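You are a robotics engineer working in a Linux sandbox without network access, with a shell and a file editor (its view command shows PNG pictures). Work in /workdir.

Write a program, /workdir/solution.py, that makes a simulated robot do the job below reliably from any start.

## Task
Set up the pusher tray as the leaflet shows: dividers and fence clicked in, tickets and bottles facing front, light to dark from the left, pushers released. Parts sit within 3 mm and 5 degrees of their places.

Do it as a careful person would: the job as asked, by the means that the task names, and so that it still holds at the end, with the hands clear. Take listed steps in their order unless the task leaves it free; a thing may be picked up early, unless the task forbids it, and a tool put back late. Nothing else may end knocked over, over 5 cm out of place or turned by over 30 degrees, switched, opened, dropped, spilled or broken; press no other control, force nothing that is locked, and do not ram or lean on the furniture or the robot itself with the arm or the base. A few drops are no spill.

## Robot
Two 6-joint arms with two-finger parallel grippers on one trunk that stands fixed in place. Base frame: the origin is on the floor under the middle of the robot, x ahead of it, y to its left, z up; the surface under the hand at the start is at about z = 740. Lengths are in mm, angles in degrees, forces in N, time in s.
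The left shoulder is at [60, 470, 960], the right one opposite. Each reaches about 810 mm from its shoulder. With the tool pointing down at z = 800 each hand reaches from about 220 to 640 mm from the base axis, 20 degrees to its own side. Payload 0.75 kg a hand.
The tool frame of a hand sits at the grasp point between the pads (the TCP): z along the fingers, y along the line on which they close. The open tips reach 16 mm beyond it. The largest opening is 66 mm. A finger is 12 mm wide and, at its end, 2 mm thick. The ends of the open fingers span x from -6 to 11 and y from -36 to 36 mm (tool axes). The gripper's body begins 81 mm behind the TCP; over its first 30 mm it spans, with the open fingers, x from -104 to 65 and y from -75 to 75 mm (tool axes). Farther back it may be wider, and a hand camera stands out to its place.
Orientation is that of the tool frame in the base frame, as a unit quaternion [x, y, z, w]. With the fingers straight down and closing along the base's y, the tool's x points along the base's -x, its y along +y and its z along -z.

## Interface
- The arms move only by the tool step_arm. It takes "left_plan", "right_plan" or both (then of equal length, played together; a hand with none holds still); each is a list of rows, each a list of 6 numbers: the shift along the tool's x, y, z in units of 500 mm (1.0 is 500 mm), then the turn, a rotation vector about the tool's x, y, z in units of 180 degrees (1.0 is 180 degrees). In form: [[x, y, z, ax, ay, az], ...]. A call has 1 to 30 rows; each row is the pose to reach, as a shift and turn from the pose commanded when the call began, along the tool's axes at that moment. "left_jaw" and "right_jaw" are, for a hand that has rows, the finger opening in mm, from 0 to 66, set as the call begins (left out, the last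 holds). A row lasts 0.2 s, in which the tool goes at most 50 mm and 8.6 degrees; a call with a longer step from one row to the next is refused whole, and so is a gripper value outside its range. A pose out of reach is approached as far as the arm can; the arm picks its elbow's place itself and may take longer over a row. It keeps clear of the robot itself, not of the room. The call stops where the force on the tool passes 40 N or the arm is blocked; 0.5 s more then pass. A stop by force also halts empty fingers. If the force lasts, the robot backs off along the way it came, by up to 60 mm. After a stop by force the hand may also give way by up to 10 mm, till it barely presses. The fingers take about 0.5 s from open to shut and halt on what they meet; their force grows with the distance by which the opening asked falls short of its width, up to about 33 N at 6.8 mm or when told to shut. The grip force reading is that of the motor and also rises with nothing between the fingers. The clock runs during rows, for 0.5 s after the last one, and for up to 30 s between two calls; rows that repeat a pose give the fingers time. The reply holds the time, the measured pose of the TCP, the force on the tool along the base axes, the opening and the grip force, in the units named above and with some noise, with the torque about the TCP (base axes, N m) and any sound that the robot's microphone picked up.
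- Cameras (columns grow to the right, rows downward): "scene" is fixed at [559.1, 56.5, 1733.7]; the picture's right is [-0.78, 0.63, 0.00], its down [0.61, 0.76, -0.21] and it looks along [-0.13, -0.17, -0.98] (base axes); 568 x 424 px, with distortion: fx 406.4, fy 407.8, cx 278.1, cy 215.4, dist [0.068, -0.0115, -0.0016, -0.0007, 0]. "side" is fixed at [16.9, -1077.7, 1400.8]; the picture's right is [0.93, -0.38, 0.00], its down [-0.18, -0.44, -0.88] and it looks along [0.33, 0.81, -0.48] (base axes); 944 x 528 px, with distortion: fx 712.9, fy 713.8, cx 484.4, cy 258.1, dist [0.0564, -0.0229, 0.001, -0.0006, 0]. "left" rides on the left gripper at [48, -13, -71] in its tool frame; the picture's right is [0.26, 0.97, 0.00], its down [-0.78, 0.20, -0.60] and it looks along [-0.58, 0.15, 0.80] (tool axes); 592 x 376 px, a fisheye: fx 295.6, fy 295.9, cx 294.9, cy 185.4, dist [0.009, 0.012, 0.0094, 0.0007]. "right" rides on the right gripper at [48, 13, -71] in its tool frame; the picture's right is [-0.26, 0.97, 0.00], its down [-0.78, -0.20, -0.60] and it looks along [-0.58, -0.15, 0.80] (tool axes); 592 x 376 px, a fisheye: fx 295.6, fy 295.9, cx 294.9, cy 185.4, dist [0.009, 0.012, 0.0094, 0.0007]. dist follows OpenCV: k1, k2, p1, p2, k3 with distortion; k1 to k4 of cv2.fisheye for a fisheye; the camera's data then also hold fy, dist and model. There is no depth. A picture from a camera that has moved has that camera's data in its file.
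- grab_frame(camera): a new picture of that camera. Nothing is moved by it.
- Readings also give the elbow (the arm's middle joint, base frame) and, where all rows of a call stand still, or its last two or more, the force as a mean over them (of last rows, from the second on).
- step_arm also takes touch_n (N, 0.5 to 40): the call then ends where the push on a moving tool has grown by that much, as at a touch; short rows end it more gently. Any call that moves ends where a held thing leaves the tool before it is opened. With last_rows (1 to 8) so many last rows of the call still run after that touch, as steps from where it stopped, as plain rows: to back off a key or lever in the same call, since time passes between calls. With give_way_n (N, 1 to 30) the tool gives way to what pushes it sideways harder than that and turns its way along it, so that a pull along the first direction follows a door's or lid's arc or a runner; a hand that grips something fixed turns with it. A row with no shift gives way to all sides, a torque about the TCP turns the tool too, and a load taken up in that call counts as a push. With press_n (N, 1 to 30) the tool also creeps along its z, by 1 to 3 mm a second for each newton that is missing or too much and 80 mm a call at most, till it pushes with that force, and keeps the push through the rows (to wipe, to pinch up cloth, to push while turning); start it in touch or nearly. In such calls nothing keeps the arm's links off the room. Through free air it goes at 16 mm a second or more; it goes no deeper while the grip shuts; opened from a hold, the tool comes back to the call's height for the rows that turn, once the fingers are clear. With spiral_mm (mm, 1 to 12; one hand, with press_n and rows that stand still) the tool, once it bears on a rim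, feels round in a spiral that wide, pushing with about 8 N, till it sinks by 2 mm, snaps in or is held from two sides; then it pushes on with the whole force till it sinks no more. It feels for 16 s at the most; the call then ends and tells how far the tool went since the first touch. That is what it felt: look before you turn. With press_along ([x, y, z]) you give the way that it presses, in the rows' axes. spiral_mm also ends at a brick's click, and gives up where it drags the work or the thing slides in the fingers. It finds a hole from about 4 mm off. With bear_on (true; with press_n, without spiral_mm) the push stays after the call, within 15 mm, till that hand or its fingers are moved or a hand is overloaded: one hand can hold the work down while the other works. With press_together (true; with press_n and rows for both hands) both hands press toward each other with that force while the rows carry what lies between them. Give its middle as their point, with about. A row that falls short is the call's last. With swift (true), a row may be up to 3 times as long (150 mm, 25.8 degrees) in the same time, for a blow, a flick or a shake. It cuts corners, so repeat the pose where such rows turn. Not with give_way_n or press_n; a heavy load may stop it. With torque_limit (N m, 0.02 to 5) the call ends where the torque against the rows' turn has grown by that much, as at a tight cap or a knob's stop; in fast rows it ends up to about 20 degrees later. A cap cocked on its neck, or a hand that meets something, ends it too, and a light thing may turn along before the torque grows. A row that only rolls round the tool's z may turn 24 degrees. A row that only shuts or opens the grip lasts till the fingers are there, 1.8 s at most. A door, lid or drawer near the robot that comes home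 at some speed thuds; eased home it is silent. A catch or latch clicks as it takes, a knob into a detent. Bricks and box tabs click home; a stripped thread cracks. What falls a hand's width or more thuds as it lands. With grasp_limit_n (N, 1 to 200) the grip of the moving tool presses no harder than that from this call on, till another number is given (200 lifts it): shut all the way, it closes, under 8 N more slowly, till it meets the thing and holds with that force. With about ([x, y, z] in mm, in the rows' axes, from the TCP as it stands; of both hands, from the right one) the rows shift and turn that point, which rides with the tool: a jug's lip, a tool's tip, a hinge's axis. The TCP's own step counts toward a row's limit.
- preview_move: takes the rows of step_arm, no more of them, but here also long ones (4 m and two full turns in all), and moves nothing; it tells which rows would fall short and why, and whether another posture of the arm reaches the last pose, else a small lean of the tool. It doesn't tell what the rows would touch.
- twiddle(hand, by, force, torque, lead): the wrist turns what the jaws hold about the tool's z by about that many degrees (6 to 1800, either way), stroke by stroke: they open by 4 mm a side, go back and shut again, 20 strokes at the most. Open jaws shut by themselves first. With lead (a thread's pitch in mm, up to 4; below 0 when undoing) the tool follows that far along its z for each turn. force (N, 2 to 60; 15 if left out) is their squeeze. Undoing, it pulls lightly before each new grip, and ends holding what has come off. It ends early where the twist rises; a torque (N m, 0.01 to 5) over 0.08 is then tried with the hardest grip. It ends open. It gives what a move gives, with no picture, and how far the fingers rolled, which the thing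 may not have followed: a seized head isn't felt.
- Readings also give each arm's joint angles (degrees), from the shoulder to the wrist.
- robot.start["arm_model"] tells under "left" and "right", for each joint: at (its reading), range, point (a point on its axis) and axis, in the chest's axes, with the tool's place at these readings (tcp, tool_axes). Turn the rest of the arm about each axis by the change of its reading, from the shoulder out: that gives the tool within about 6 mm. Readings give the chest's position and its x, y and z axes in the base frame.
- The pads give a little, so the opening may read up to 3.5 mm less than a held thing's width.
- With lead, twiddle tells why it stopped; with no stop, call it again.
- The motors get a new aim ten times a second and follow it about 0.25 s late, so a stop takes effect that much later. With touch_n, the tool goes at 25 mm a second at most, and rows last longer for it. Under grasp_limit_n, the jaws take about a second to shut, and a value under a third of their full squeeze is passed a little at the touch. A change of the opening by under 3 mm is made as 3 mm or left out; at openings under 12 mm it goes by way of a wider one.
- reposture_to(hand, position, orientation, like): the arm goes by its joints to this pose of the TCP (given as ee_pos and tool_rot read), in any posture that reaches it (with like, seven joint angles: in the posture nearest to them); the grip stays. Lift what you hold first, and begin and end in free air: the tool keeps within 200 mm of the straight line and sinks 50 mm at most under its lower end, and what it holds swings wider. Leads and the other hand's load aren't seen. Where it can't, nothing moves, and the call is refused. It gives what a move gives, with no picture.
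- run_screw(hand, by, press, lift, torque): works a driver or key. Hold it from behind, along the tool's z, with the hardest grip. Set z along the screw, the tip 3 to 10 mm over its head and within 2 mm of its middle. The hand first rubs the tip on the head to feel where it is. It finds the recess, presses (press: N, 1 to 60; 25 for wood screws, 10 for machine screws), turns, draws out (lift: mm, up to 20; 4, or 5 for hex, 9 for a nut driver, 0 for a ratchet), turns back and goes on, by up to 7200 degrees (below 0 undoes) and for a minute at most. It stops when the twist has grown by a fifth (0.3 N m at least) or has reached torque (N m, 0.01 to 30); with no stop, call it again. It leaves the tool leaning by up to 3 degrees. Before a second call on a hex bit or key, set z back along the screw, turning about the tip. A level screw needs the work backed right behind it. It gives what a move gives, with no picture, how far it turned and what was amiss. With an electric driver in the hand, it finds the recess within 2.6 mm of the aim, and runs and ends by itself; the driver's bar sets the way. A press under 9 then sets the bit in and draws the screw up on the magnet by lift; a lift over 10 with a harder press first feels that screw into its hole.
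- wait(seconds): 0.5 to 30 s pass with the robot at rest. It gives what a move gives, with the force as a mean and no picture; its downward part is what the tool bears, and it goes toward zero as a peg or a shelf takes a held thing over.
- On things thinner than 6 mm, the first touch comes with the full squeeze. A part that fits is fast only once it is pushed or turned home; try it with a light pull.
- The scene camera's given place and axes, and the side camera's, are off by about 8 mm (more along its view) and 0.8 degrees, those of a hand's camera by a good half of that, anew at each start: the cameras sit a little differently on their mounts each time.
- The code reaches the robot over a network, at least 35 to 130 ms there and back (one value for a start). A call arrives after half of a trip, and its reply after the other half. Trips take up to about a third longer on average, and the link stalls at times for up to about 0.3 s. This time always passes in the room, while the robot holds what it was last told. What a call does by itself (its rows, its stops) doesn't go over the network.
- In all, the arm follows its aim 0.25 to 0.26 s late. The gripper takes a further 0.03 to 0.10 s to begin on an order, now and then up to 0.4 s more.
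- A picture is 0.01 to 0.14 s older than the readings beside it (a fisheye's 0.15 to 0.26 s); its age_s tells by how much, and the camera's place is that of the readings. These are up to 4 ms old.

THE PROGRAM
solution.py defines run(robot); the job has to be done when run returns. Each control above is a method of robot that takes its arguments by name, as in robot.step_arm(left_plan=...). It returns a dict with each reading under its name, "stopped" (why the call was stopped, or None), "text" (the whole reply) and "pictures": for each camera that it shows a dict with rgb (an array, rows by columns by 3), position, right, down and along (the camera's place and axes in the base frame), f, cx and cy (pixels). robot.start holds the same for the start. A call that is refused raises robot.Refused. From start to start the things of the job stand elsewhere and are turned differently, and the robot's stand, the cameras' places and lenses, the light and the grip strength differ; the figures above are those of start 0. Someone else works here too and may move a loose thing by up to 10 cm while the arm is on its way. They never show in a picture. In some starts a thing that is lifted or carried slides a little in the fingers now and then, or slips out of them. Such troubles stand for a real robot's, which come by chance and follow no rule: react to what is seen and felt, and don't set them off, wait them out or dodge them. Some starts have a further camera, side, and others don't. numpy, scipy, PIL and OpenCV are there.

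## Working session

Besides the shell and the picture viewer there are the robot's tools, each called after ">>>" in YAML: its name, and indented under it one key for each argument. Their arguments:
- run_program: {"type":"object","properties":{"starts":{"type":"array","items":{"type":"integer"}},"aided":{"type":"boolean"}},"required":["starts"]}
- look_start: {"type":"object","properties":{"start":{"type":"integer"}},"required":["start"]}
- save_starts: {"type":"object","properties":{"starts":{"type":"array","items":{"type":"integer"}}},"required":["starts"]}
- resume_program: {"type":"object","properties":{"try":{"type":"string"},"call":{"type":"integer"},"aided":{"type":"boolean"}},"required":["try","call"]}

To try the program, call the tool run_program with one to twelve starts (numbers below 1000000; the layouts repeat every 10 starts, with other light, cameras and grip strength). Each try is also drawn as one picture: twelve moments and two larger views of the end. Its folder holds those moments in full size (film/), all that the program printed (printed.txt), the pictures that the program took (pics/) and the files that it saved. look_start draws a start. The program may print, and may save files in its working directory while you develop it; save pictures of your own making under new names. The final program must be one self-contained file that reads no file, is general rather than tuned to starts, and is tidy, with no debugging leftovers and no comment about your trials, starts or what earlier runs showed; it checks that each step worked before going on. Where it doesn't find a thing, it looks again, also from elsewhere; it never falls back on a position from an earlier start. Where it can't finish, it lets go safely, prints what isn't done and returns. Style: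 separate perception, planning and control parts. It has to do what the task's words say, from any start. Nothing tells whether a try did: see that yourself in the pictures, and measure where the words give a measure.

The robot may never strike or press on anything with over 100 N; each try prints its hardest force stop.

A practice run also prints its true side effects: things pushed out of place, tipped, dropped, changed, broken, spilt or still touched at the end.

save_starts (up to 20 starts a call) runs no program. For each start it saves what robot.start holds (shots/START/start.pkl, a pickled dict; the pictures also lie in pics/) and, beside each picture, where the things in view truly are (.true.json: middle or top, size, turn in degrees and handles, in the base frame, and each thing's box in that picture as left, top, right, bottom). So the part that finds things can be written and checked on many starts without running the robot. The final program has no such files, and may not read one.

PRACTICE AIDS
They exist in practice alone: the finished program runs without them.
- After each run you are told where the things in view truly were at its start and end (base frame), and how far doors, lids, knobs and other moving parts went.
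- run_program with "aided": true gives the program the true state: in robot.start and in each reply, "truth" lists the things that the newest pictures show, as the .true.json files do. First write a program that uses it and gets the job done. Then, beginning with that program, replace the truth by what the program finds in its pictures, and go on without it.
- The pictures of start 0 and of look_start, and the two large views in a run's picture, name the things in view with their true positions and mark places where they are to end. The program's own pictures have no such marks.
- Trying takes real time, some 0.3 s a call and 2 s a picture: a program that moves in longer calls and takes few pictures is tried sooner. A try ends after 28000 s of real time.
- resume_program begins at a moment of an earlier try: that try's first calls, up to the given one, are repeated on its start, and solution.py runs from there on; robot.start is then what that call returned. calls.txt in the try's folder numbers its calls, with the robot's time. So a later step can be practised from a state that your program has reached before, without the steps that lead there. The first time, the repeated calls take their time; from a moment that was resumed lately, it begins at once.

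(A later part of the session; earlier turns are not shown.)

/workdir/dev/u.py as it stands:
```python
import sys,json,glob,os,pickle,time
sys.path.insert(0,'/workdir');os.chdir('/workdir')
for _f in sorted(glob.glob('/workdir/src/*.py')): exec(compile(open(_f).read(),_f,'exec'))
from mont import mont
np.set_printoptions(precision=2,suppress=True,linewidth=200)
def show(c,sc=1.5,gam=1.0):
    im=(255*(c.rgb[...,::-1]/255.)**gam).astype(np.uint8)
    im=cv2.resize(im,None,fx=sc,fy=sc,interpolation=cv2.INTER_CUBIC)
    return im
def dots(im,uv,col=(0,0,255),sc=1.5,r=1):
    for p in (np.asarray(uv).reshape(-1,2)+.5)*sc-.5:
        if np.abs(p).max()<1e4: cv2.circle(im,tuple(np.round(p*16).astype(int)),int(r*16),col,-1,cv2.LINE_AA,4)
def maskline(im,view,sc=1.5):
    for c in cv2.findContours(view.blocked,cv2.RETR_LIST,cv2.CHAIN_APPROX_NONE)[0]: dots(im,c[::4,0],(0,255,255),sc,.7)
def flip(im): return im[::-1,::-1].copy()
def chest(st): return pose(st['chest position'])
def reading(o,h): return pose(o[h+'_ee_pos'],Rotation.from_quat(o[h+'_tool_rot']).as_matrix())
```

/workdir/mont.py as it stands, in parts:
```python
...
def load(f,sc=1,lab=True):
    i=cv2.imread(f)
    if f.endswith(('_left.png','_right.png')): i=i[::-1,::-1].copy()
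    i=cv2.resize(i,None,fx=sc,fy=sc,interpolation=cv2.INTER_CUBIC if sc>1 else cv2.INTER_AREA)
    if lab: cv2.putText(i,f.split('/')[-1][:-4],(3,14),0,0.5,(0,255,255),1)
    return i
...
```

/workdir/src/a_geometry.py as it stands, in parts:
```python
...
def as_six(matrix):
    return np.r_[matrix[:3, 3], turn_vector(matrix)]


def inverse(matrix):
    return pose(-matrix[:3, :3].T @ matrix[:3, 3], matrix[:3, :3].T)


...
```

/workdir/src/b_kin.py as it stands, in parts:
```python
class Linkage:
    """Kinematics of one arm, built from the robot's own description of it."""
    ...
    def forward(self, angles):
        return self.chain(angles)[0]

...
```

```bash
cd /workdir && cat solution.py dev/a10.py dev/base.py dev/cam.py mont.py; ls runs runs/002* runs/003* | head -80
```

```text
import numpy as np
import cv2
from scipy.spatial.transform import Rotation


# ======================================================================================
# Geometry: poses are 4 x 4 matrices, lengths are in mm and angles in degrees
# ======================================================================================

def turn(vector):
    """Rotation matrix of a rotation vector."""
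    return cv2.Rodrigues(np.radians(np.asarray(vector, float)))[0]


def turn_vector(matrix):
    return Rotation.from_matrix(matrix[:3, :3]).as_rotvec(degrees=True)


def pose(position=(0, 0, 0), rotation=None):
    matrix = np.eye(4)
    matrix[:3, 3] = position
    if rotation is not None:
        matrix[:3, :3] = rotation
    return matrix


def shift(x=0.0, y=0.0, z=0.0):
    return pose((x, y, z))


def spin(x=0.0, y=0.0, z=0.0):
    return pose(rotation=turn((x, y, z)))


def nudge(six):
    """Pose of a shift and a rotation vector."""
    return pose(six[:3], turn(six[3:6]))


def as_six(matrix):
    return np.r_[matrix[:3, 3], turn_vector(matrix)]


def inverse(matrix):
    return pose(-matrix[:3, :3].T @ matrix[:3, 3], matrix[:3, :3].T)


def carry(matrix, points):
    return np.asarray(points, float) @ matrix[:3, :3].T + matrix[:3, 3]


def flat_pose(x, y, z, yaw):
    return pose((x, y, z), turn((0, 0, yaw)))


def yaw_of(matrix):
    return np.degrees(np.arctan2(matrix[1, 0], matrix[0, 0]))


def wrap(angle, period=360.0):
    return (angle + period / 2) % period - period / 2


def unit(vectors):
    return vectors / (np.linalg.norm(vectors, axis=-1, keepdims=True) + 1e-12)


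def norm(vector):
    return float(np.linalg.norm(vector))


def jacobian(function, x, step=1e-3):
    """Value and forward-difference derivative of a vector function."""
    value = function(x)
    columns = [(function(x + step * e) - value) / step for e in np.eye(len(x))]
    return value, np.stack(columns, axis=-1)


FINGERS_DOWN = pose(rotation=np.diag([-1.0, 1.0, -1.0]))


class Linkage:
    """Kinematics of one arm, built from the robot's own description of it."""

    def __init__(self, model, chest):
        moving = [i for i, (low, high) in enumerate(model["range"]) if high > low]
        self.moving = moving
        self.home = np.array(model["at"])[moving]
        self.limits = np.array(model["range"])[moving]
        self.points = carry(chest, np.array(model["point"])[moving])
        self.axes = unit(np.array(model["axis"])[moving] @ chest[:3, :3].T)
        left, _, right = np.linalg.svd(np.array(model["tool_axes"]).T)
        self.home_tool = chest @ pose(model["tcp"], left @ right)
        self.shoulder = self.points[1]
        self.wrist_back = norm(self.home_tool[:3, 3] - self.points[4])

    def chain(self, angles):
        """Tool pose, and a point on the axis of each joint with the axis's direction."""
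        moved = np.eye(4)
        points, axes = np.empty((6, 3)), np.empty((6, 3))
        for i in range(6):
            points[i] = carry(moved, self.points[i])
            axes[i] = moved[:3, :3] @ self.axes[i]
            rotation = turn(self.axes[i] * (angles[i] - self.home[i]))
            moved = moved @ pose(self.points[i] - rotation @ self.points[i], rotation)
        return moved @ self.home_tool, points, axes

    def forward(self, angles):
        return self.chain(angles)[0]

    def rates(self, angles):
        """Tool pose, and the tool's shift and turn (base axes) for a degree of each joint."""
        tool, points, axes = self.chain(angles)
        return tool, np.vstack([np.radians(np.cross(axes, tool[:3, 3] - points)).T, axes.T])

    def solve(self, goal, angles):
        """Joint angles near the given ones that reach the goal, or None."""
        angles = np.array(angles, float)
        for _ in range(40):
            tool, rates = self.rates(angles)
            miss = np.r_[goal[:3, 3] - tool[:3, 3], turn_vector(goal[:3, :3] @ tool[:3, :3].T)]
            if np.abs(miss).max() < 2e-3:
                return angles
            step = np.linalg.solve(rates.T @ rates + 1e-4 * np.eye(6), rates.T @ miss)
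            angles += step / max(1.0, np.abs(step).max() / 20)
        return None

    def stretch(self, tool):
        """Distance from the shoulder to the wrist."""
        return norm(tool[:3, 3] - self.wrist_back * tool[:3, 2] - self.shoulder)
import pickle
def run(robot):
    st=robot.start;rng=np.random.default_rng(1);H=('left','right');log=[]
    K={h:Linkage(st['arm_model'][h],pose(st['chest position'])) for h in H}
    cmd={h:K[h].home_tool for h in H};qc={h:K[h].home.copy() for h in H}
    def go(goal,n,hold,tag):
        plan={}
        for h in H:
            rows=[as_six(inverse(cmd[h])@K[h].forward(qc[h]+(goal[h]-qc[h])*(i+1)/n))/([500]*3+[180]*3) for i in range(n)]
            plan[h+'_plan']=[list(r) for r in rows+rows[-1:]*hold];qc[h]=goal[h];cmd[h]=K[h].forward(goal[h])
        o=robot.step_arm(**plan);log.append((tag,dict(qc),o))
        if o['stopped']:print(o['stopped'])
    for P,pitch in(((330,200,900),0),((480,130,900),-15),((300,130,920),0)):
        q0={h:K[h].solve(shift(P[0],P[1]*(1 if h=='left' else -1.3),P[2])@spin(0,pitch,0)@FINGERS_DOWN,qc[h]) for h in H}
        go(q0,20,2,'far')
        for d in [.3]*10+[-.3]*20+[.3]*10:
            go({h:qc[h]+d*np.array([1,1,-1,1,1,1]) for h in H},1,1,'ramp')
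        for i in range(40):
            n=[1,3,6,3][i%4]
            go({h:q0[h]+rng.uniform(-2,2,6) for h in H},max(n,2),[0,0,0,3][i%4],'rand%d'%(i%4))
            if i%8==0: go(dict(qc),1,3,'still')
    pickle.dump((st['arm_model'],log),open('log.pkl','wb'))
exec(open('/workdir/dev/u.py').read())
fits=pickle.load(open('dev/trayfits.pkl','rb'))
def grav(K,q):
    T,P,A=K.chain(q);g=np.array([0,0,-9.81e-3])
    ms=[(1,.9,(P[1]+P[2])/2),(2,.5,P[2]*.7+P[4]*.3),(3,.4,P[2]*.2+P[4]*.8),(4,.2,P[4]*.7+T[:3,3]*.3),(5,.75,P[4]*.45+T[:3,3]*.55)]
    return np.array([sum(A[j]@np.cross(c-P[j],m*g) for k,m,c in ms if k>=j) for j in range(6)])
def model(K,q,tau,x,opts):
    i=0
    def take(n):
        nonlocal i;i+=n;return x[i-n:i]
    tr=take(3);dq=take(6).copy()
    if 'g' in opts: dq[1:5]+=take(4)*tau[1:5]
    if 'k' in opts: dq+=take(6)*(q-K.home)/100
    if 's' in opts: dq+=take(6)*np.sin(np.radians(q))+take(6)*np.cos(np.radians(q))
    if 'l' in opts: dq[3:5]+=take(2)*np.tanh(tau[3:5]/.05)
    T,P,A=K.chain(q+dq);T=T.copy()
    if 'L' in opts:
        l=take(3);T[:3,3]+=l[0]*unit(P[2]-P[1])+l[1]*unit(P[4]-P[2])+l[2]*T[:3,2]
    if 'b' in opts: T=pose(K.shoulder)@nudge(take(6))@pose(-K.shoulder)@T
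    if 't' in opts: T=T@nudge(take(6))
    return tr,T,i
for opts in sys.argv[1:]:
  print('==',opts)
  for r in range(3):
   for h in('left','right'):
    st=pickle.load(open(f'shots/{r}/start.pkl','rb'));K=Linkage(st['arm_model'][h],chest(st))
    F=[f for f in fits if f['r']==r and f['h']==h and f['share']>.75 and f['tag']=='tray']
    Q=[np.array(f['o'][h+'_joint angles'])[K.moving] for f in F]
    Q=[K.solve(reading(f['o'],h),q) if q[2]>30 and 0 else q for f,q in zip(F,Q)];TAU=[grav(K,q) for q in Q]
    n=model(K,Q[0],TAU[0],np.zeros(99),opts)[2]
    def res(x):
        o=[]
        for f,q,tau in zip(F,Q,TAU):
            tr,T,_=model(K,q,tau,x,opts);Tm=f['Tt']@flat_pose(tr[0],tr[1],0,tr[2])@inverse(f['P'])@inverse(f['mount'])
            o.append(np.r_[(Tm-T)[:3,3],turn_vector(Tm@inverse(T))])
        return np.array(o)
    x=np.zeros(n);pr=np.r_[.5,.5,.4,np.full(n-3,5.)];W=np.array([1,1,1,3,3,3])*2
    for it in range(4):
        v,J=jacobian(lambda x:(res(x)*W).ravel(),x);w=1/(1+(v/2)**2) if it>1 else 1+0*v;x-=np.linalg.solve(J.T@(J*w[:,None])+np.diag(pr**-2),J.T@(v*w)+x/pr**2)
    print(r,h[0],len(F),(1.48*np.median(np.abs(res(x)),0)).round(2),x[3:].round(1))
import numpy as np, pickle, cv2, time
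from scipy.spatial.transform import Rotation as Rot
np.set_printoptions(precision=2,suppress=True,linewidth=200)
DOWN=np.diag([-1.,1,-1])
def Rz(a): return Rot.from_euler('z',a,degrees=True).as_matrix()
def Ry(a): return Rot.from_euler('y',a,degrees=True).as_matrix()
def Rx(a): return Rot.from_euler('x',a,degrees=True).as_matrix()
def rv(R): return Rot.from_matrix(R).as_rotvec(degrees=True)
def ex(w): return Rot.from_rotvec(w,degrees=True).as_matrix()
SH={'left':np.array([60,470,960.]),'right':np.array([60,-470,960.])}
def stretch(h,p,R): return np.linalg.norm(np.array(p)-200*R[:,2]-SH[h])
LOG=[]
class Arm:
    def __init__(s,robot,h):
        s.r=robot;s.h=h;s.o=robot.start
        s.p=np.array(robot.start[h+'_ee_pos']);s.R=Rot.from_quat(robot.start[h+'_tool_rot']).as_matrix()
    def meas(s):
        return np.array(s.o[s.h+'_ee_pos']),Rot.from_quat(s.o[s.h+'_tool_rot']).as_matrix()
    def go(s,p,R=None,v=35,hold=2,jaw=None,quiet=False,**k):
        if R is None: R=s.R
        if stretch(s.h,p,R)>596: print('SKIP',p,stretch(s.h,p,R)); return None
        d=s.R.T@(np.array(p)-s.p); w=rv(s.R.T@R)
        n=int(max(1,np.ceil(np.linalg.norm(d)/v),np.ceil(np.linalg.norm(w)/7)))
        rows=[list(np.r_[d/500,w/180]*(i+1)/n) for i in range(n)]
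        rows+= [rows[-1]]*hold
        if jaw is not None: k[s.h+'_jaw']=jaw
        o=s.r.step_arm(**{s.h+'_plan':rows},**k); s.o=o
        s.p=np.array(p,float);s.R=R
        mp,m=s.meas()
        if not quiet: print(s.h,'cmd',np.round(s.p,1),'err',np.round(mp-s.p,1),np.round(rv(m@R.T),1),o['stopped'],o[s.h+'_wrist_force'],o[s.h+'_gripper_width'])
        if o['stopped'] and 'measured one' in o['stopped']: s.p,s.R=mp,m
        LOG.append(('move',s.h,s.p.copy(),s.R.copy(),{a:b for a,b in o.items() if a!='pictures'}))
        return o
    def look(s,tag='',cam=None):
        g=s.r.grab_frame(camera=cam or s.h)
        LOG.append(('pic',cam or s.h,tag,g['pictures'][cam or s.h],{a:b for a,b in s.o.items() if a!='pictures'},g.get('truth')))
        return g['pictures'][cam or s.h]
def save(robot):
    pickle.dump((robot.start,LOG),open('log.pkl','wb'))
class Cam:
    def __init__(s,p):
        s.rgb=p['rgb'];s.f=np.array([p['f'],p.get('fy',p['f'])]);s.c=np.array([p['cx'],p['cy']]);s.k=np.array(p['dist'],float);s.fish=p['model']=='fisheye'
        R=np.c_[p['right'],p['down'],p['along']];u,_,vt=np.linalg.svd(R)
        s.T=np.eye(4);s.T[:3,:3]=u@vt;s.T[:3,3]=p['position']
    def proj(s,P):
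        P=np.asarray(P,float)
        if s.fish:
            r=np.hypot(P[...,0],P[...,1])+1e-9;t=np.arctan2(r,P[...,2]);t2=np.minimum(t*t,2.5);k=s.k
            d=t*(1+t2*(k[0]+t2*(k[1]+t2*(k[2]+t2*k[3]))))
            return P[...,:2]*(d/r)[...,None]*s.f+s.c
        x=P[...,0]/P[...,2];y=P[...,1]/P[...,2];r2=x*x+y*y;k=s.k;g=1+r2*(k[0]+r2*(k[1]+r2*k[4]))
        return np.stack([x*g+2*k[2]*x*y+k[3]*(r2+2*x*x),y*g+k[2]*(r2+2*y*y)+2*k[3]*x*y],-1)*s.f+s.c
    def ray(s,uv):
        m=(np.asarray(uv,float)-s.c)/s.f
        if s.fish:
            d=np.linalg.norm(m,axis=-1)+1e-9;t=d.copy();k=s.k
            for _ in range(12):
                t2=t*t;t=d/(1+t2*(k[0]+t2*(k[1]+t2*(k[2]+t2*k[3]))))
            return np.concatenate([m*(np.sin(t)/d)[...,None],np.cos(t)[...,None]],-1)
        q=m.copy()
        for _ in range(12):
            q=q-((s.proj(np.concatenate([q,np.ones_like(q[...,:1])],-1))-s.c)/s.f-m)
        r=np.concatenate([q,np.ones_like(q[...,:1])],-1);return r/np.linalg.norm(r,axis=-1,keepdims=True)
def H(R=None,p=(0,0,0)):
    T=np.eye(4);T[:3,3]=p
    if R is not None:T[:3,:3]=R
    return T
def inv(T): return H(T[:3,:3].T,-T[:3,:3].T@T[:3,3])
def ap(T,P): return np.asarray(P,float)@T[:3,:3].T+T[:3,3]
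def D(x): return H(ex(x[3:6]),x[:3])
import sys,cv2,numpy as np
def mont(ims,cols):
    h=max(i.shape[0] for i in ims); w=max(i.shape[1] for i in ims)
    rows=(len(ims)+cols-1)//cols
    o=np.zeros((rows*h,cols*w,3),np.uint8)
    for k,i in enumerate(ims):
        o[k//cols*h:k//cols*h+i.shape[0],k%cols*w:k%cols*w+i.shape[1]]=i
    return o
def load(f,sc=1,lab=True):
    i=cv2.imread(f)
    if f.endswith(('_left.png','_right.png')): i=i[::-1,::-1].copy()
    i=cv2.resize(i,None,fx=sc,fy=sc,interpolation=cv2.INTER_CUBIC if sc>1 else cv2.INTER_AREA)
    if lab: cv2.putText(i,f.split('/')[-1][:-4],(3,14),0,0.5,(0,255,255),1)
    return i
if __name__=='__main__':
    out=sys.argv[1];cols=int(sys.argv[2]);sc=float(sys.argv[3])
    cv2.imwrite(out,mont([load(f,sc) for f in sys.argv[4:]],cols))
runs:
002_start0
003_start0
004_start0
004_start1
004_start2
005_start0
005_start1

runs/002_start0:
calls.txt
film
film.png
pics
printed.txt
solution.py

runs/003_start0:
calls.txt
film
film.png
log.pkl
pics
printed.txt
solution.py
```

View /workdir/start0/pics/000_scene.png

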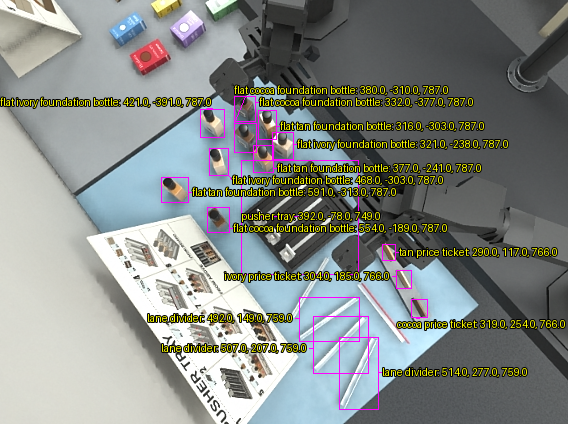

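View /workdir/start0/pics/000_side.png

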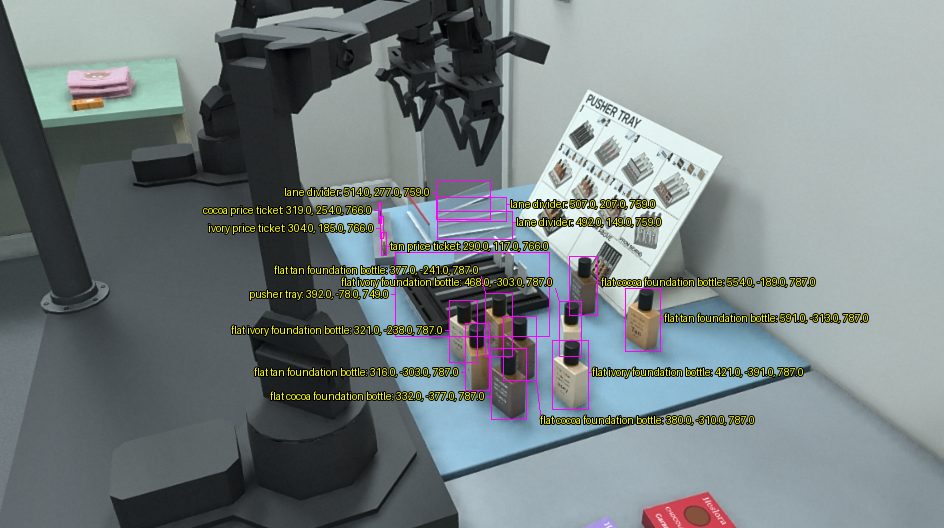

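```bash
cd /workdir && ls runs/002_start0/pics/*.png runs/003_start0/pics/*.png | wc -l; python3 mont.py v/a.png 4 0.75 $(ls runs/003_start0/pics/*.png | grep -E 'left|right' | head -16); python3 mont.py v/b.png 4 0.75 $(ls runs/002_start0/pics/*.png | grep -E 'left|right'| head -16); cat shots/0/pics/*scene*.true.json | head -50
```

```text
43
{"time_s": 0.0, "things": [{"name": "pusher tray", "centre": [392.0, -78.0, 749.0], "size": [184.0, 218.0, 18.0], "yaw": -89.0, "tilt": 0, "foot_top_z": [740.0, 758.0], "box": [241, 160, 358, 274]}, {"name": "ivory price ticket", "centre": [304.0, 185.0, 766.0], "size": [42.0, 4.0, 42.0], "yaw": -102.0, "tilt": 0, "foot_top_z": [745.0, 787.0], "box": [396, 270, 411, 288]}, {"name": "flat ivory foundation bottle", "centre": [321.0, -238.0, 787.0], "size": [45.0, 26.0, 94.0], "yaw": -72.0, "tilt": 0, "foot_top_z": [740.0, 834.0], "box": [272, 132, 293, 159]}, {"name": "flat ivory foundation bottle", "centre": [421.0, -391.0, 787.0], "size": [45.0, 26.0, 94.0], "yaw": -77.0, "tilt": 0, "foot_top_z": [740.0, 834.0], "box": [200, 109, 224, 137]}, {"name": "flat ivory foundation bottle", "centre": [468.0, -303.0, 787.0], "size": [45.0, 26.0, 94.0], "yaw": -112.0, "tilt": 0, "foot_top_z": [740.0, 834.0], "box": [209, 148, 228, 175]}, {"name": "tan price ticket", "centre": [290.0, 117.0, 766.0], "size": [42.0, 4.0, 42.0], "yaw": -102.0, "tilt": 0, "foot_top_z": [745.0, 787.0], "box": [382, 244, 395, 260]}, {"name": "flat tan foundation bottle", "centre": [316.0, -303.0, 787.0], "size": [45.0, 26.0, 94.0], "yaw": -100.0, "tilt": 0, "foot_top_z": [740.0, 834.0], "box": [258, 110, 276, 139]}, {"name": "flat tan foundation bottle", "centre": [377.0, -241.0, 787.0], "size": [45.0, 26.0, 94.0], "yaw": -86.0, "tilt": 0, "foot_top_z": [740.0, 834.0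], "box": [253, 145, 273, 172]}, {"name": "flat tan foundation bottle", "centre": [591.0, -313.0, 787.0], "size": [45.0, 26.0, 94.0], "yaw": -78.0, "tilt": 0, "foot_top_z": [740.0, 834.0], "box": [161, 177, 188, 202]}, {"name": "cocoa price ticket", "centre": [319.0, 254.0, 766.0], "size": [42.0, 4.0, 42.0], "yaw": -102.0, "tilt": 0, "foot_top_z": [745.0, 787.0], "box": [411, 299, 427, 317]}, {"name": "flat cocoa foundation bottle", "centre": [332.0, -377.0, 787.0], "size": [45.0, 26.0, 94.0], "yaw": -74.0, "tilt": 0, "foot_top_z": [740.0, 834.0], "box": [234, 96, 255, 121]}, {"name": "flat cocoa foundation bottle", "centre": [380.0, -310.0, 787.0], "size": [45.0, 26.0, 94.0], "yaw": -77.0, "tilt": 0, "foot_top_z": [740.0, 834.0], "box": [234, 123, 256, 152]}, {"name": "flat cocoa foundation bottle", "centre": [554.0, -189.0, 787.0], "size": [45.0, 26.0, 94.0], "yaw": -91.0, "tilt": 0, "foot_top_z": [740.0, 834.0], "box": [207, 207, 229, 232]}, {"name": "lane divider", "centre": [514.0, 277.0, 759.0], "size": [10.0, 160.0, 38.0], "yaw": -67.0, "tilt": 0, "foot_top_z": [740.0, 778.0], "box": [339, 337, 378, 409]}, {"name": "lane divider", "centre": [507.0, 207.0, 759.0], "size": [10.0, 160.0, 38.0], "yaw": -84.0, "tilt": 0, "foot_top_z": [740.0, 778.0], "box": [313, 316, 368, 373]}, {"name": "lane divider", "centre": [492.0, 149.0, 759.0], "size": [10.0, 160.0, 38.0], "yaw": -95.0, "tilt": 0, "foot_top_z": [740.0, 778.0], "box": [299, 297, 359, 341]}]}
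```

View /workdir/v/a.png

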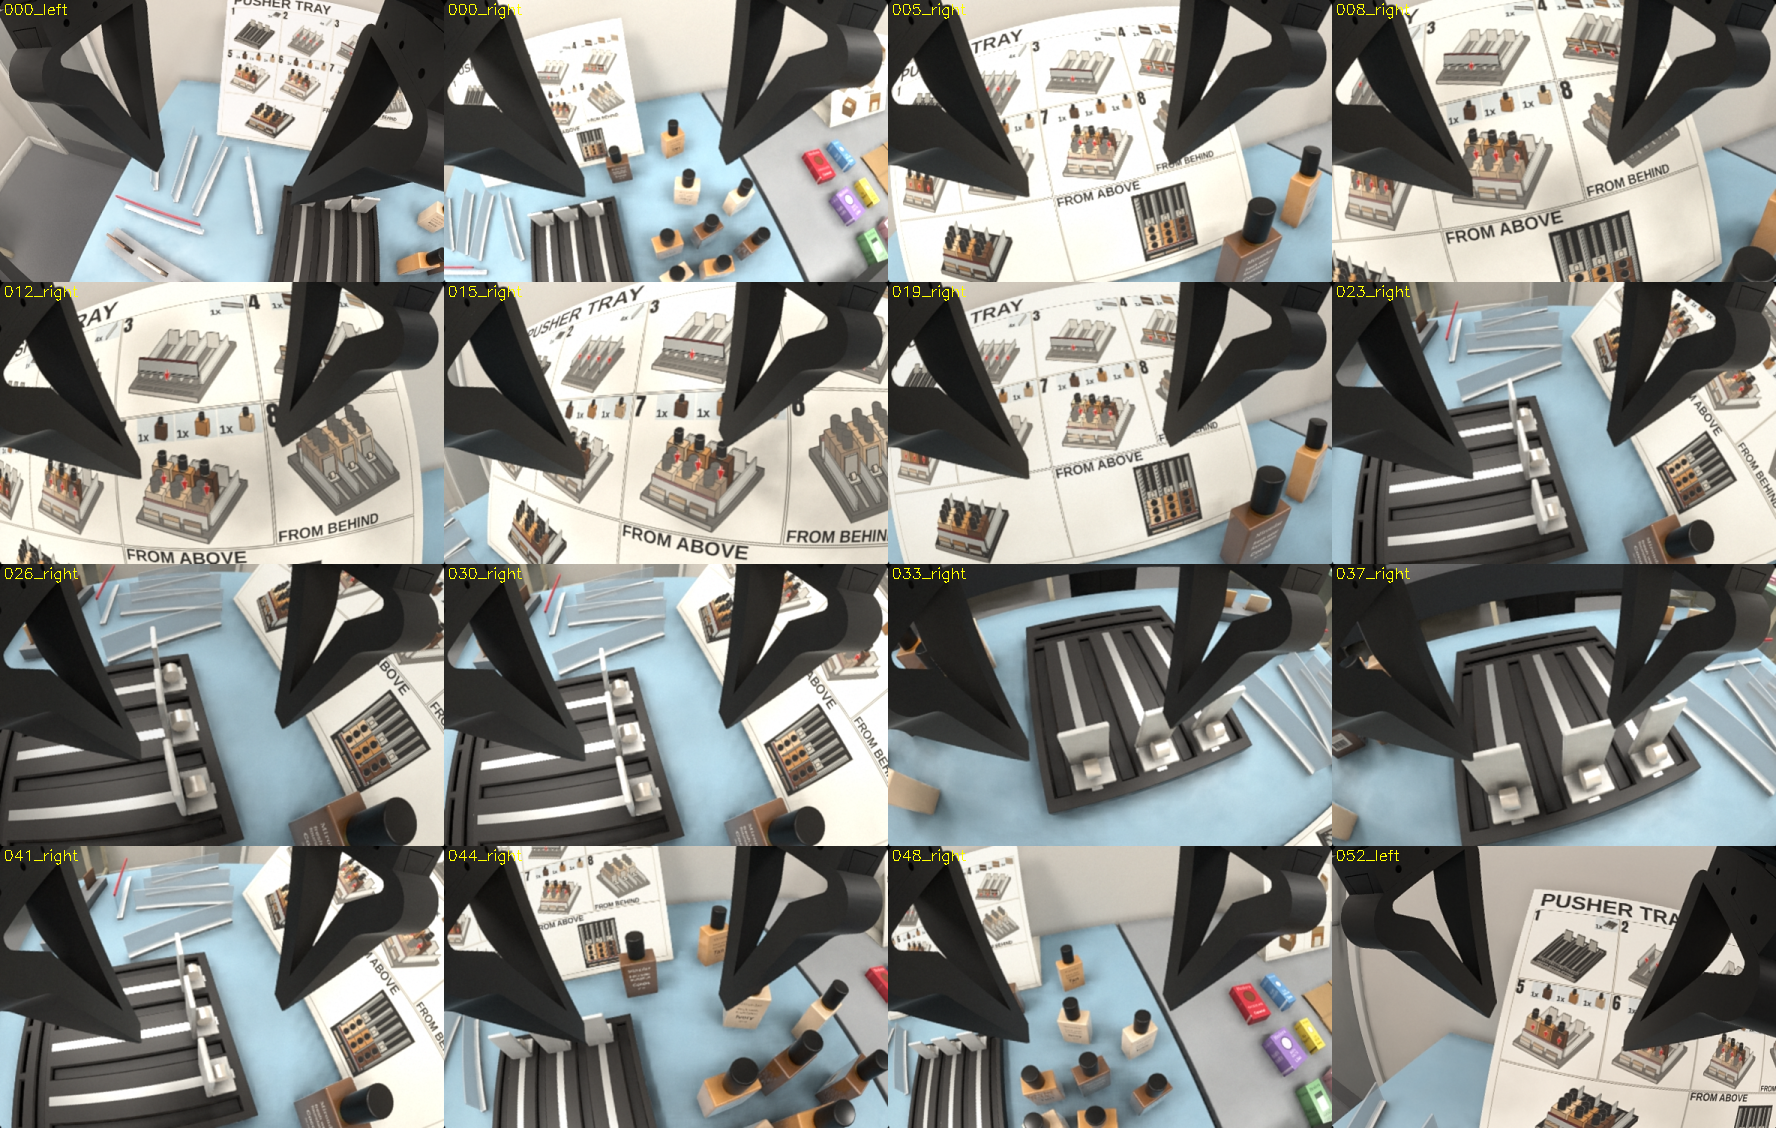

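View /workdir/v/b.png

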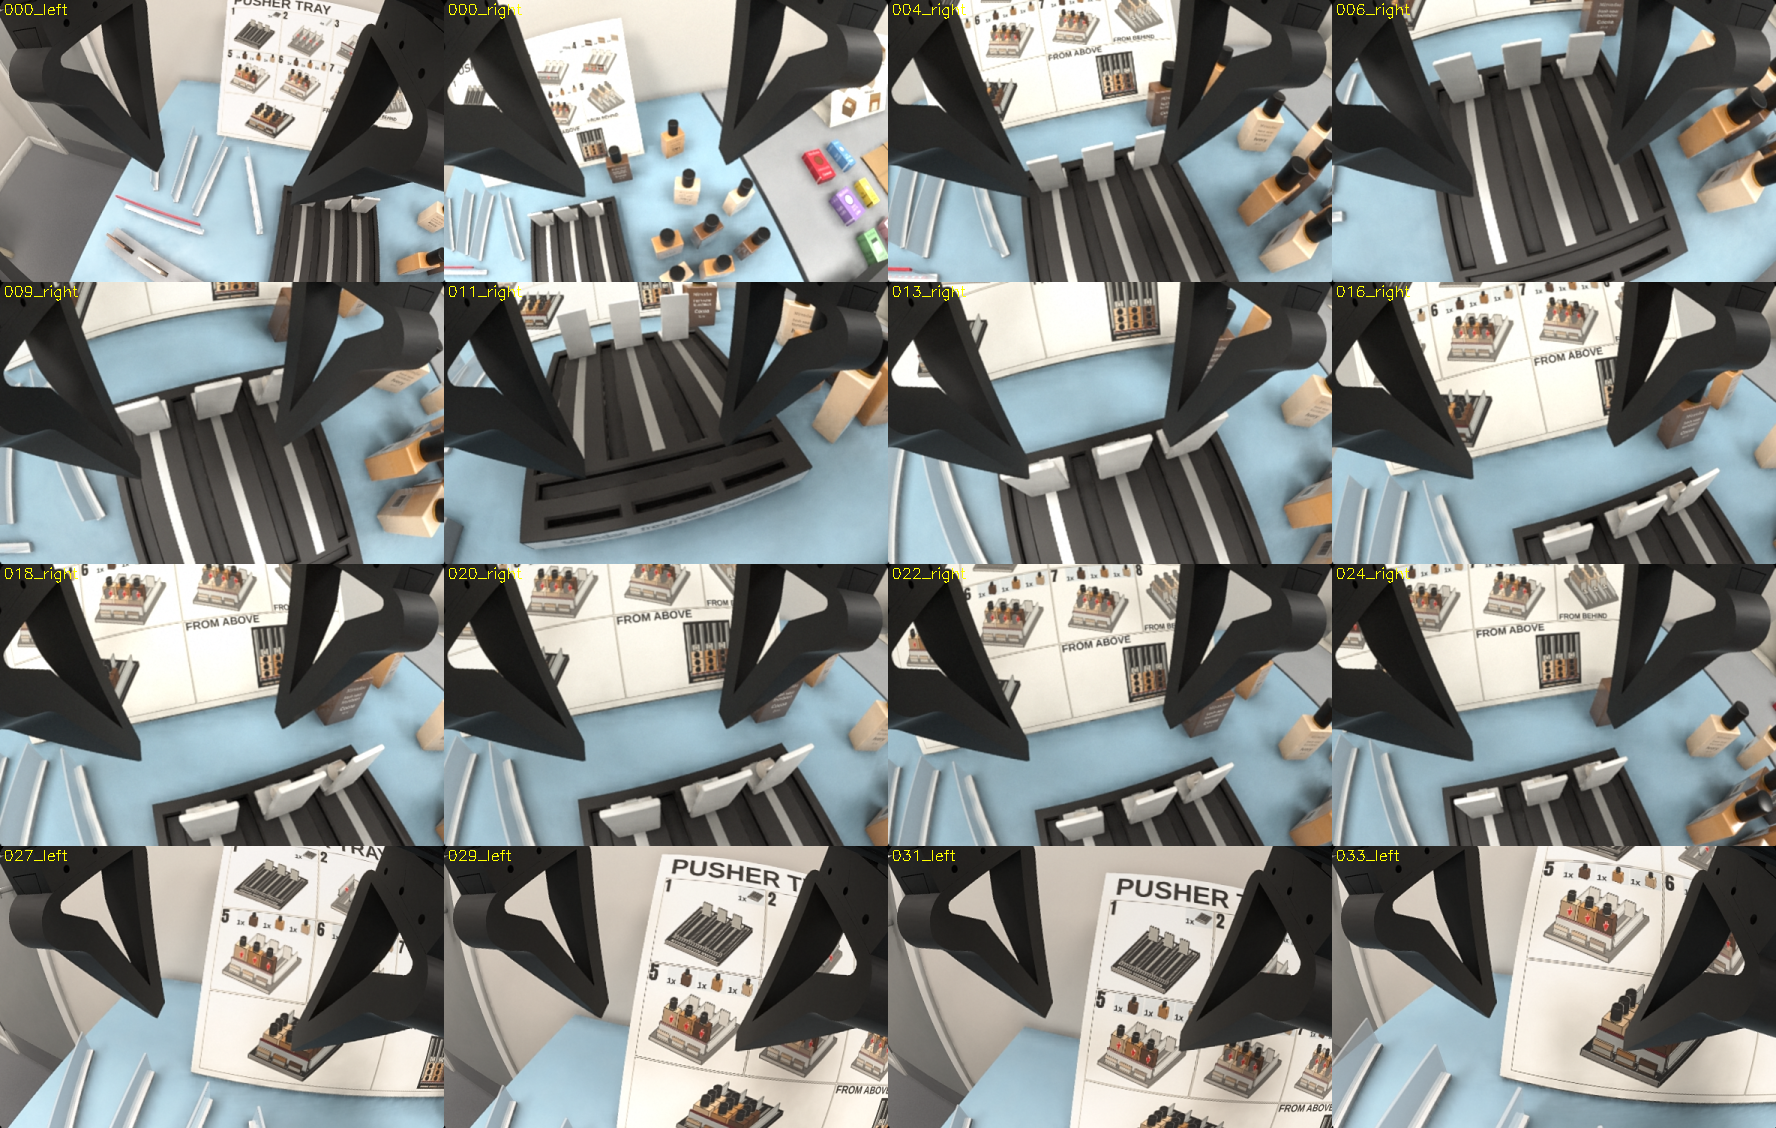

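```bash
cd /workdir && python3 - <<'E'
exec(open('/workdir/dev/u.py').read())
st,LOG=pickle.load(open('runs/004_start0/log.pkl','rb'))
print(st.keys());print(st['arm_model']['left'])
o=[x for x in LOG if x[0]=='move'][5][4];print(o)
for h in('left','right'):
    K=Linkage(st['arm_model'][h],chest(st));r=[]
    for x in LOG:
        if x[0]=='move':
            o=x[4];T=K.forward(np.array(o[h+'_joint angles'])[K.moving]);r.append(as_six(inverse(T)@reading(o,h)))
    print(np.mean(r,0),np.std(r,0))
print(K.points,K.axes)
E
head -20 runs/004_start0/calls.txt; ls runs/004_start0/pics | head
```

```text
dict_keys(['stopped', 'text', 'time_s', 'left_ee_pos', 'left_tool_rot', 'left_wrist_force', 'left_torque', 'left_gripper_width', 'left_finger_force', 'left_joint angles', 'left_elbow', 'right_ee_pos', 'right_tool_rot', 'right_wrist_force', 'right_torque', 'right_gripper_width', 'right_finger_force', 'right_joint angles', 'right_elbow', 'chest position', 'chest axes', 'truth', 'pictures', 'arm_model'])
{'at': [54.42, 29.23, 0.0, 53.67, 0.04, 98.38, 54.21], 'range': [[-175.0, 175.0], [-104.0, 70.0], [0.0, 0.0], [2.0, 178.0], [-175.0, 175.0], [-105.0, 126.0], [-175.0, 175.0]], 'point': [[60.0, 470.0, -48.0], [60.0, 470.0, 0.0], [60.0, 470.0, 0.0], [175.5, 308.6, 232.7], [291.0, 147.2, 257.4], [348.7, 66.5, 269.8], [347.3, 68.3, 165.0]], 'axis': [[0.0, 0.0, -1.0], [0.8133, 0.5819, 0.0], [0.0, 0.0, 0.0], [0.8133, 0.5819, 0.0], [-0.5775, 0.807, -0.1235], [0.8133, 0.5818, -0.0007], [0.0137, -0.0178, 0.9997]], 'slides': [False, False, False, False, False, False, False], 'tcp': [346.1, 70.0, 70.1], 'tool_axes': [[-0.9999, 0.0028, 0.0129], [0.003, 0.9998, 0.0178], [-0.0129, 0.0178, -0.9998]]}
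{'stopped': None, 'text': "time_s: 12.7\nleft_ee_pos: [449.1, 330.6, 1124.5]\nleft_tool_rot: [0.0, 0.869, -0.006, 0.495]\nleft_wrist_force: [4.1, -2.3, 1.3]\nleft_mean force: [5.11, -3.61, 2.36]\nleft_torque: [0.02, 0.13, 0.03]\nleft_gripper_width: 18.0\nleft_finger_force: 0.1\nleft_joint angles: [32.4, -18.9, 0.0, 115.9, -47.5, 37.9, 58.8]\nleft_elbow: [26.1, 492.1, 1263.1]\nright_ee_pos: [342.8, -239.6, 1075.4]\nright_tool_rot: [-0.002, 1.0, -0.008, -0.008]\nright_wrist_force: [-0.8, -1.4, -1.5]\nright_mean force: [-0.8, -0.78, -0.85]\nright_torque: [0.06, 0.0, 0.04]\nright_gripper_width: 66.0\nright_finger_force: 0.0\nright_joint angles: [39.2, 2.0, 0.0, 84.7, -0.1, 94.6, 39.0]\nright_elbow: [113.9, -426.1, 1257.9]\nleft joints allow a turn about the tool's z of: [230.0, -110.0]\nchest position: [-0.1, 0.2, 960.0]\nchest axes: [[1.0, 0.0, 0.0], [0.0, 1.0, 0.0], [0.0, 0.0, 1.0]]", 'time_s': 12.7, 'left_ee_pos': [449.1, 330.6, 1124.5], 'left_tool_rot': [0.0, 0.869, -0.006, 0.495], 'left_wrist_force': [4.1, -2.3, 1.3], 'left_mean force': [5.11, -3.61, 2.36], 'left_torque': [0.02, 0.13, 0.03], 'left_gripper_width': 18.0, 'left_finger_force': 0.1, 'left_joint angles': [32.4, -18.9, 0.0, 115.9, -47.5, 37.9, 58.8], 'left_elbow': [26.1, 492.1, 1263.1], 'right_ee_pos': [342.8, -239.6, 1075.4], 'right_tool_rot': [-0.002, 1.0, -0.008, -0.008], 'right_wrist_force': [-0.8, -1.4, -1.5], 'right_mean force': [-0.8, -0.78, -0.85], 'right_torque': [0.06, 0.0, 0.04], 'right_gripper_width': 66.0, 'right_finger_force': 0.0, 'right_joint angles': [39.2, 2.0, 0.0, 84.7, -0.1, 94.6, 39.0], 'right_elbow': [113.9, -426.1, 1257.9], "left joints allow a turn about the tool's z of": [230.0, -110.0], 'chest position': [-0.1, 0.2, 960.0], 'chest axes': [[1.0, 0.0, 0.0], [0.0, 1.0, 0.0], [0.0, 0.0,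 1.0]], 'truth': [{'name': 'pusher tray', 'centre': [392.0, -78.0, 749.0], 'size': [184.0, 218.0, 18.0], 'yaw': -89.0, 'tilt': 0, 'foot_top_z': [740.0, 758.0]}, {'name': 'ivory price ticket', 'centre': [304.0, 185.0, 766.0], 'size': [42.0, 4.0, 42.0], 'yaw': -102.0, 'tilt': 0, 'foot_top_z': [745.0, 787.0]}, {'name': 'flat ivory foundation bottle', 'centre': [321.0, -238.0, 787.0], 'size': [45.0, 26.0, 94.0], 'yaw': -72.0, 'tilt': 0, 'foot_top_z': [740.0, 834.0]}, {'name': 'flat ivory foundation bottle', 'centre': [421.0, -391.0, 787.0], 'size': [45.0, 26.0, 94.0], 'yaw': -77.0, 'tilt': 0, 'foot_top_z': [740.0, 834.0]}, {'name': 'flat ivory foundation bottle', 'centre': [468.0, -303.0, 787.0], 'size': [45.0, 26.0, 94.0], 'yaw': -112.0, 'tilt': 0, 'foot_top_z': [740.0, 834.0]}, {'name': 'tan price ticket', 'centre': [290.0, 117.0, 766.0], 'size': [42.0, 4.0, 42.0], 'yaw': -102.0, 'tilt': 0, 'foot_top_z': [745.0, 787.0]}, {'name': 'flat tan foundation bottle', 'centre': [316.0, -303.0, 787.0], 'size': [45.0, 26.0, 94.0], 'yaw': -100.0, 'tilt': 0, 'foot_top_z': [740.0, 834.0]}, {'name': 'flat tan foundation bottle', 'centre': [377.0, -241.0, 787.0], 'size': [45.0, 26.0, 94.0], 'yaw': -86.0, 'tilt': 0, 'foot_top_z': [740.0, 834.0]}, {'name': 'flat tan foundation bottle', 'centre': [591.0, -313.0, 787.0], 'size': [45.0, 26.0, 94.0], 'yaw': -78.0, 'tilt': 0, 'foot_top_z': [740.0, 834.0]}, {'name': 'cocoa price ticket', 'centre': [319.0, 254.0, 766.0], 'size': [42.0, 4.0, 42.0], 'yaw': -102.0, 'tilt': 0, 'foot_top_z': [745.0, 787.0]}, {'name': 'flat cocoa foundation bottle', 'centre': [332.0, -377.0, 787.0], 'size': [45.0, 26.0, 94.0], 'yaw': -74.0, 'tilt': 0, 'foot_top_z': [740.0, 834.0]}, {'name': 'flat cocoa foundation bottle', 'centre': [380.0, -310.0, 787.0], 'size': [45.0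, 26.0, 94.0], 'yaw': -77.0, 'tilt': 0, 'foot_top_z': [740.0, 834.0]}, {'name': 'flat cocoa foundation bottle', 'centre': [554.0, -189.0, 787.0], 'size': [45.0, 26.0, 94.0], 'yaw': -91.0, 'tilt': 0, 'foot_top_z': [740.0, 834.0]}, {'name': 'lane divider', 'centre': [514.0, 277.0, 759.0], 'size': [10.0, 160.0, 38.0], 'yaw': -67.0, 'tilt': 0, 'foot_top_z': [740.0, 778.0]}, {'name': 'lane divider', 'centre': [507.0, 207.0, 759.0], 'size': [10.0, 160.0, 38.0], 'yaw': -84.0, 'tilt': 0, 'foot_top_z': [740.0, 778.0]}, {'name': 'lane divider', 'centre': [492.0, 149.0, 759.0], 'size': [10.0, 160.0, 38.0], 'yaw': -95.0, 'tilt': 0, 'foot_top_z': [740.0, 778.0]}]}
[-0.1  -0.19  0.05  0.    0.   -0.  ] [0.24 0.33 0.26 0.06 0.07 0.06]
[ 0.06 -0.27  0.06 -0.01  0.02 -0.02] [0.19 0.22 0.22 0.05 0.05 0.06]
[[  59.9 -469.8  912. ]
 [  59.9 -469.8  960. ]
 [ 114.  -425.7 1257.8]
 [ 268.7 -299.5 1269.1]
 [ 346.1 -236.4 1274.7]
 [ 344.2 -237.7 1170. ]] [[ 0.    0.    1.  ]
 [-0.63  0.77  0.  ]
 [-0.63  0.77  0.  ]
 [ 0.77  0.63  0.06]
 [-0.63  0.77  0.  ]
 [-0.02 -0.01 -1.  ]]
1 2.8 s step_arm
2 4.6 s step_arm
3 4.6 s grab_frame
4 6.6 s step_arm
5 6.7 s grab_frame
6 8.7 s step_arm
7 8.7 s grab_frame
8 10.7 s step_arm
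9 10.7 s grab_frame
10 12.7 s step_arm
11 12.8 s grab_frame
12 14.8 s step_arm
13 14.8 s grab_frame
14 16.8 s step_arm
15 16.9 s grab_frame
16 19.6 s step_arm
17 22.4 s step_arm
18 24.2 s step_arm
19 24.2 s grab_frame
20 26.2 s step_arm
000_left.json
000_left.png
000_right.json
000_right.png
000_scene.json
000_scene.png
000_side.json
000_side.png
003_left.json
003_left.png
```

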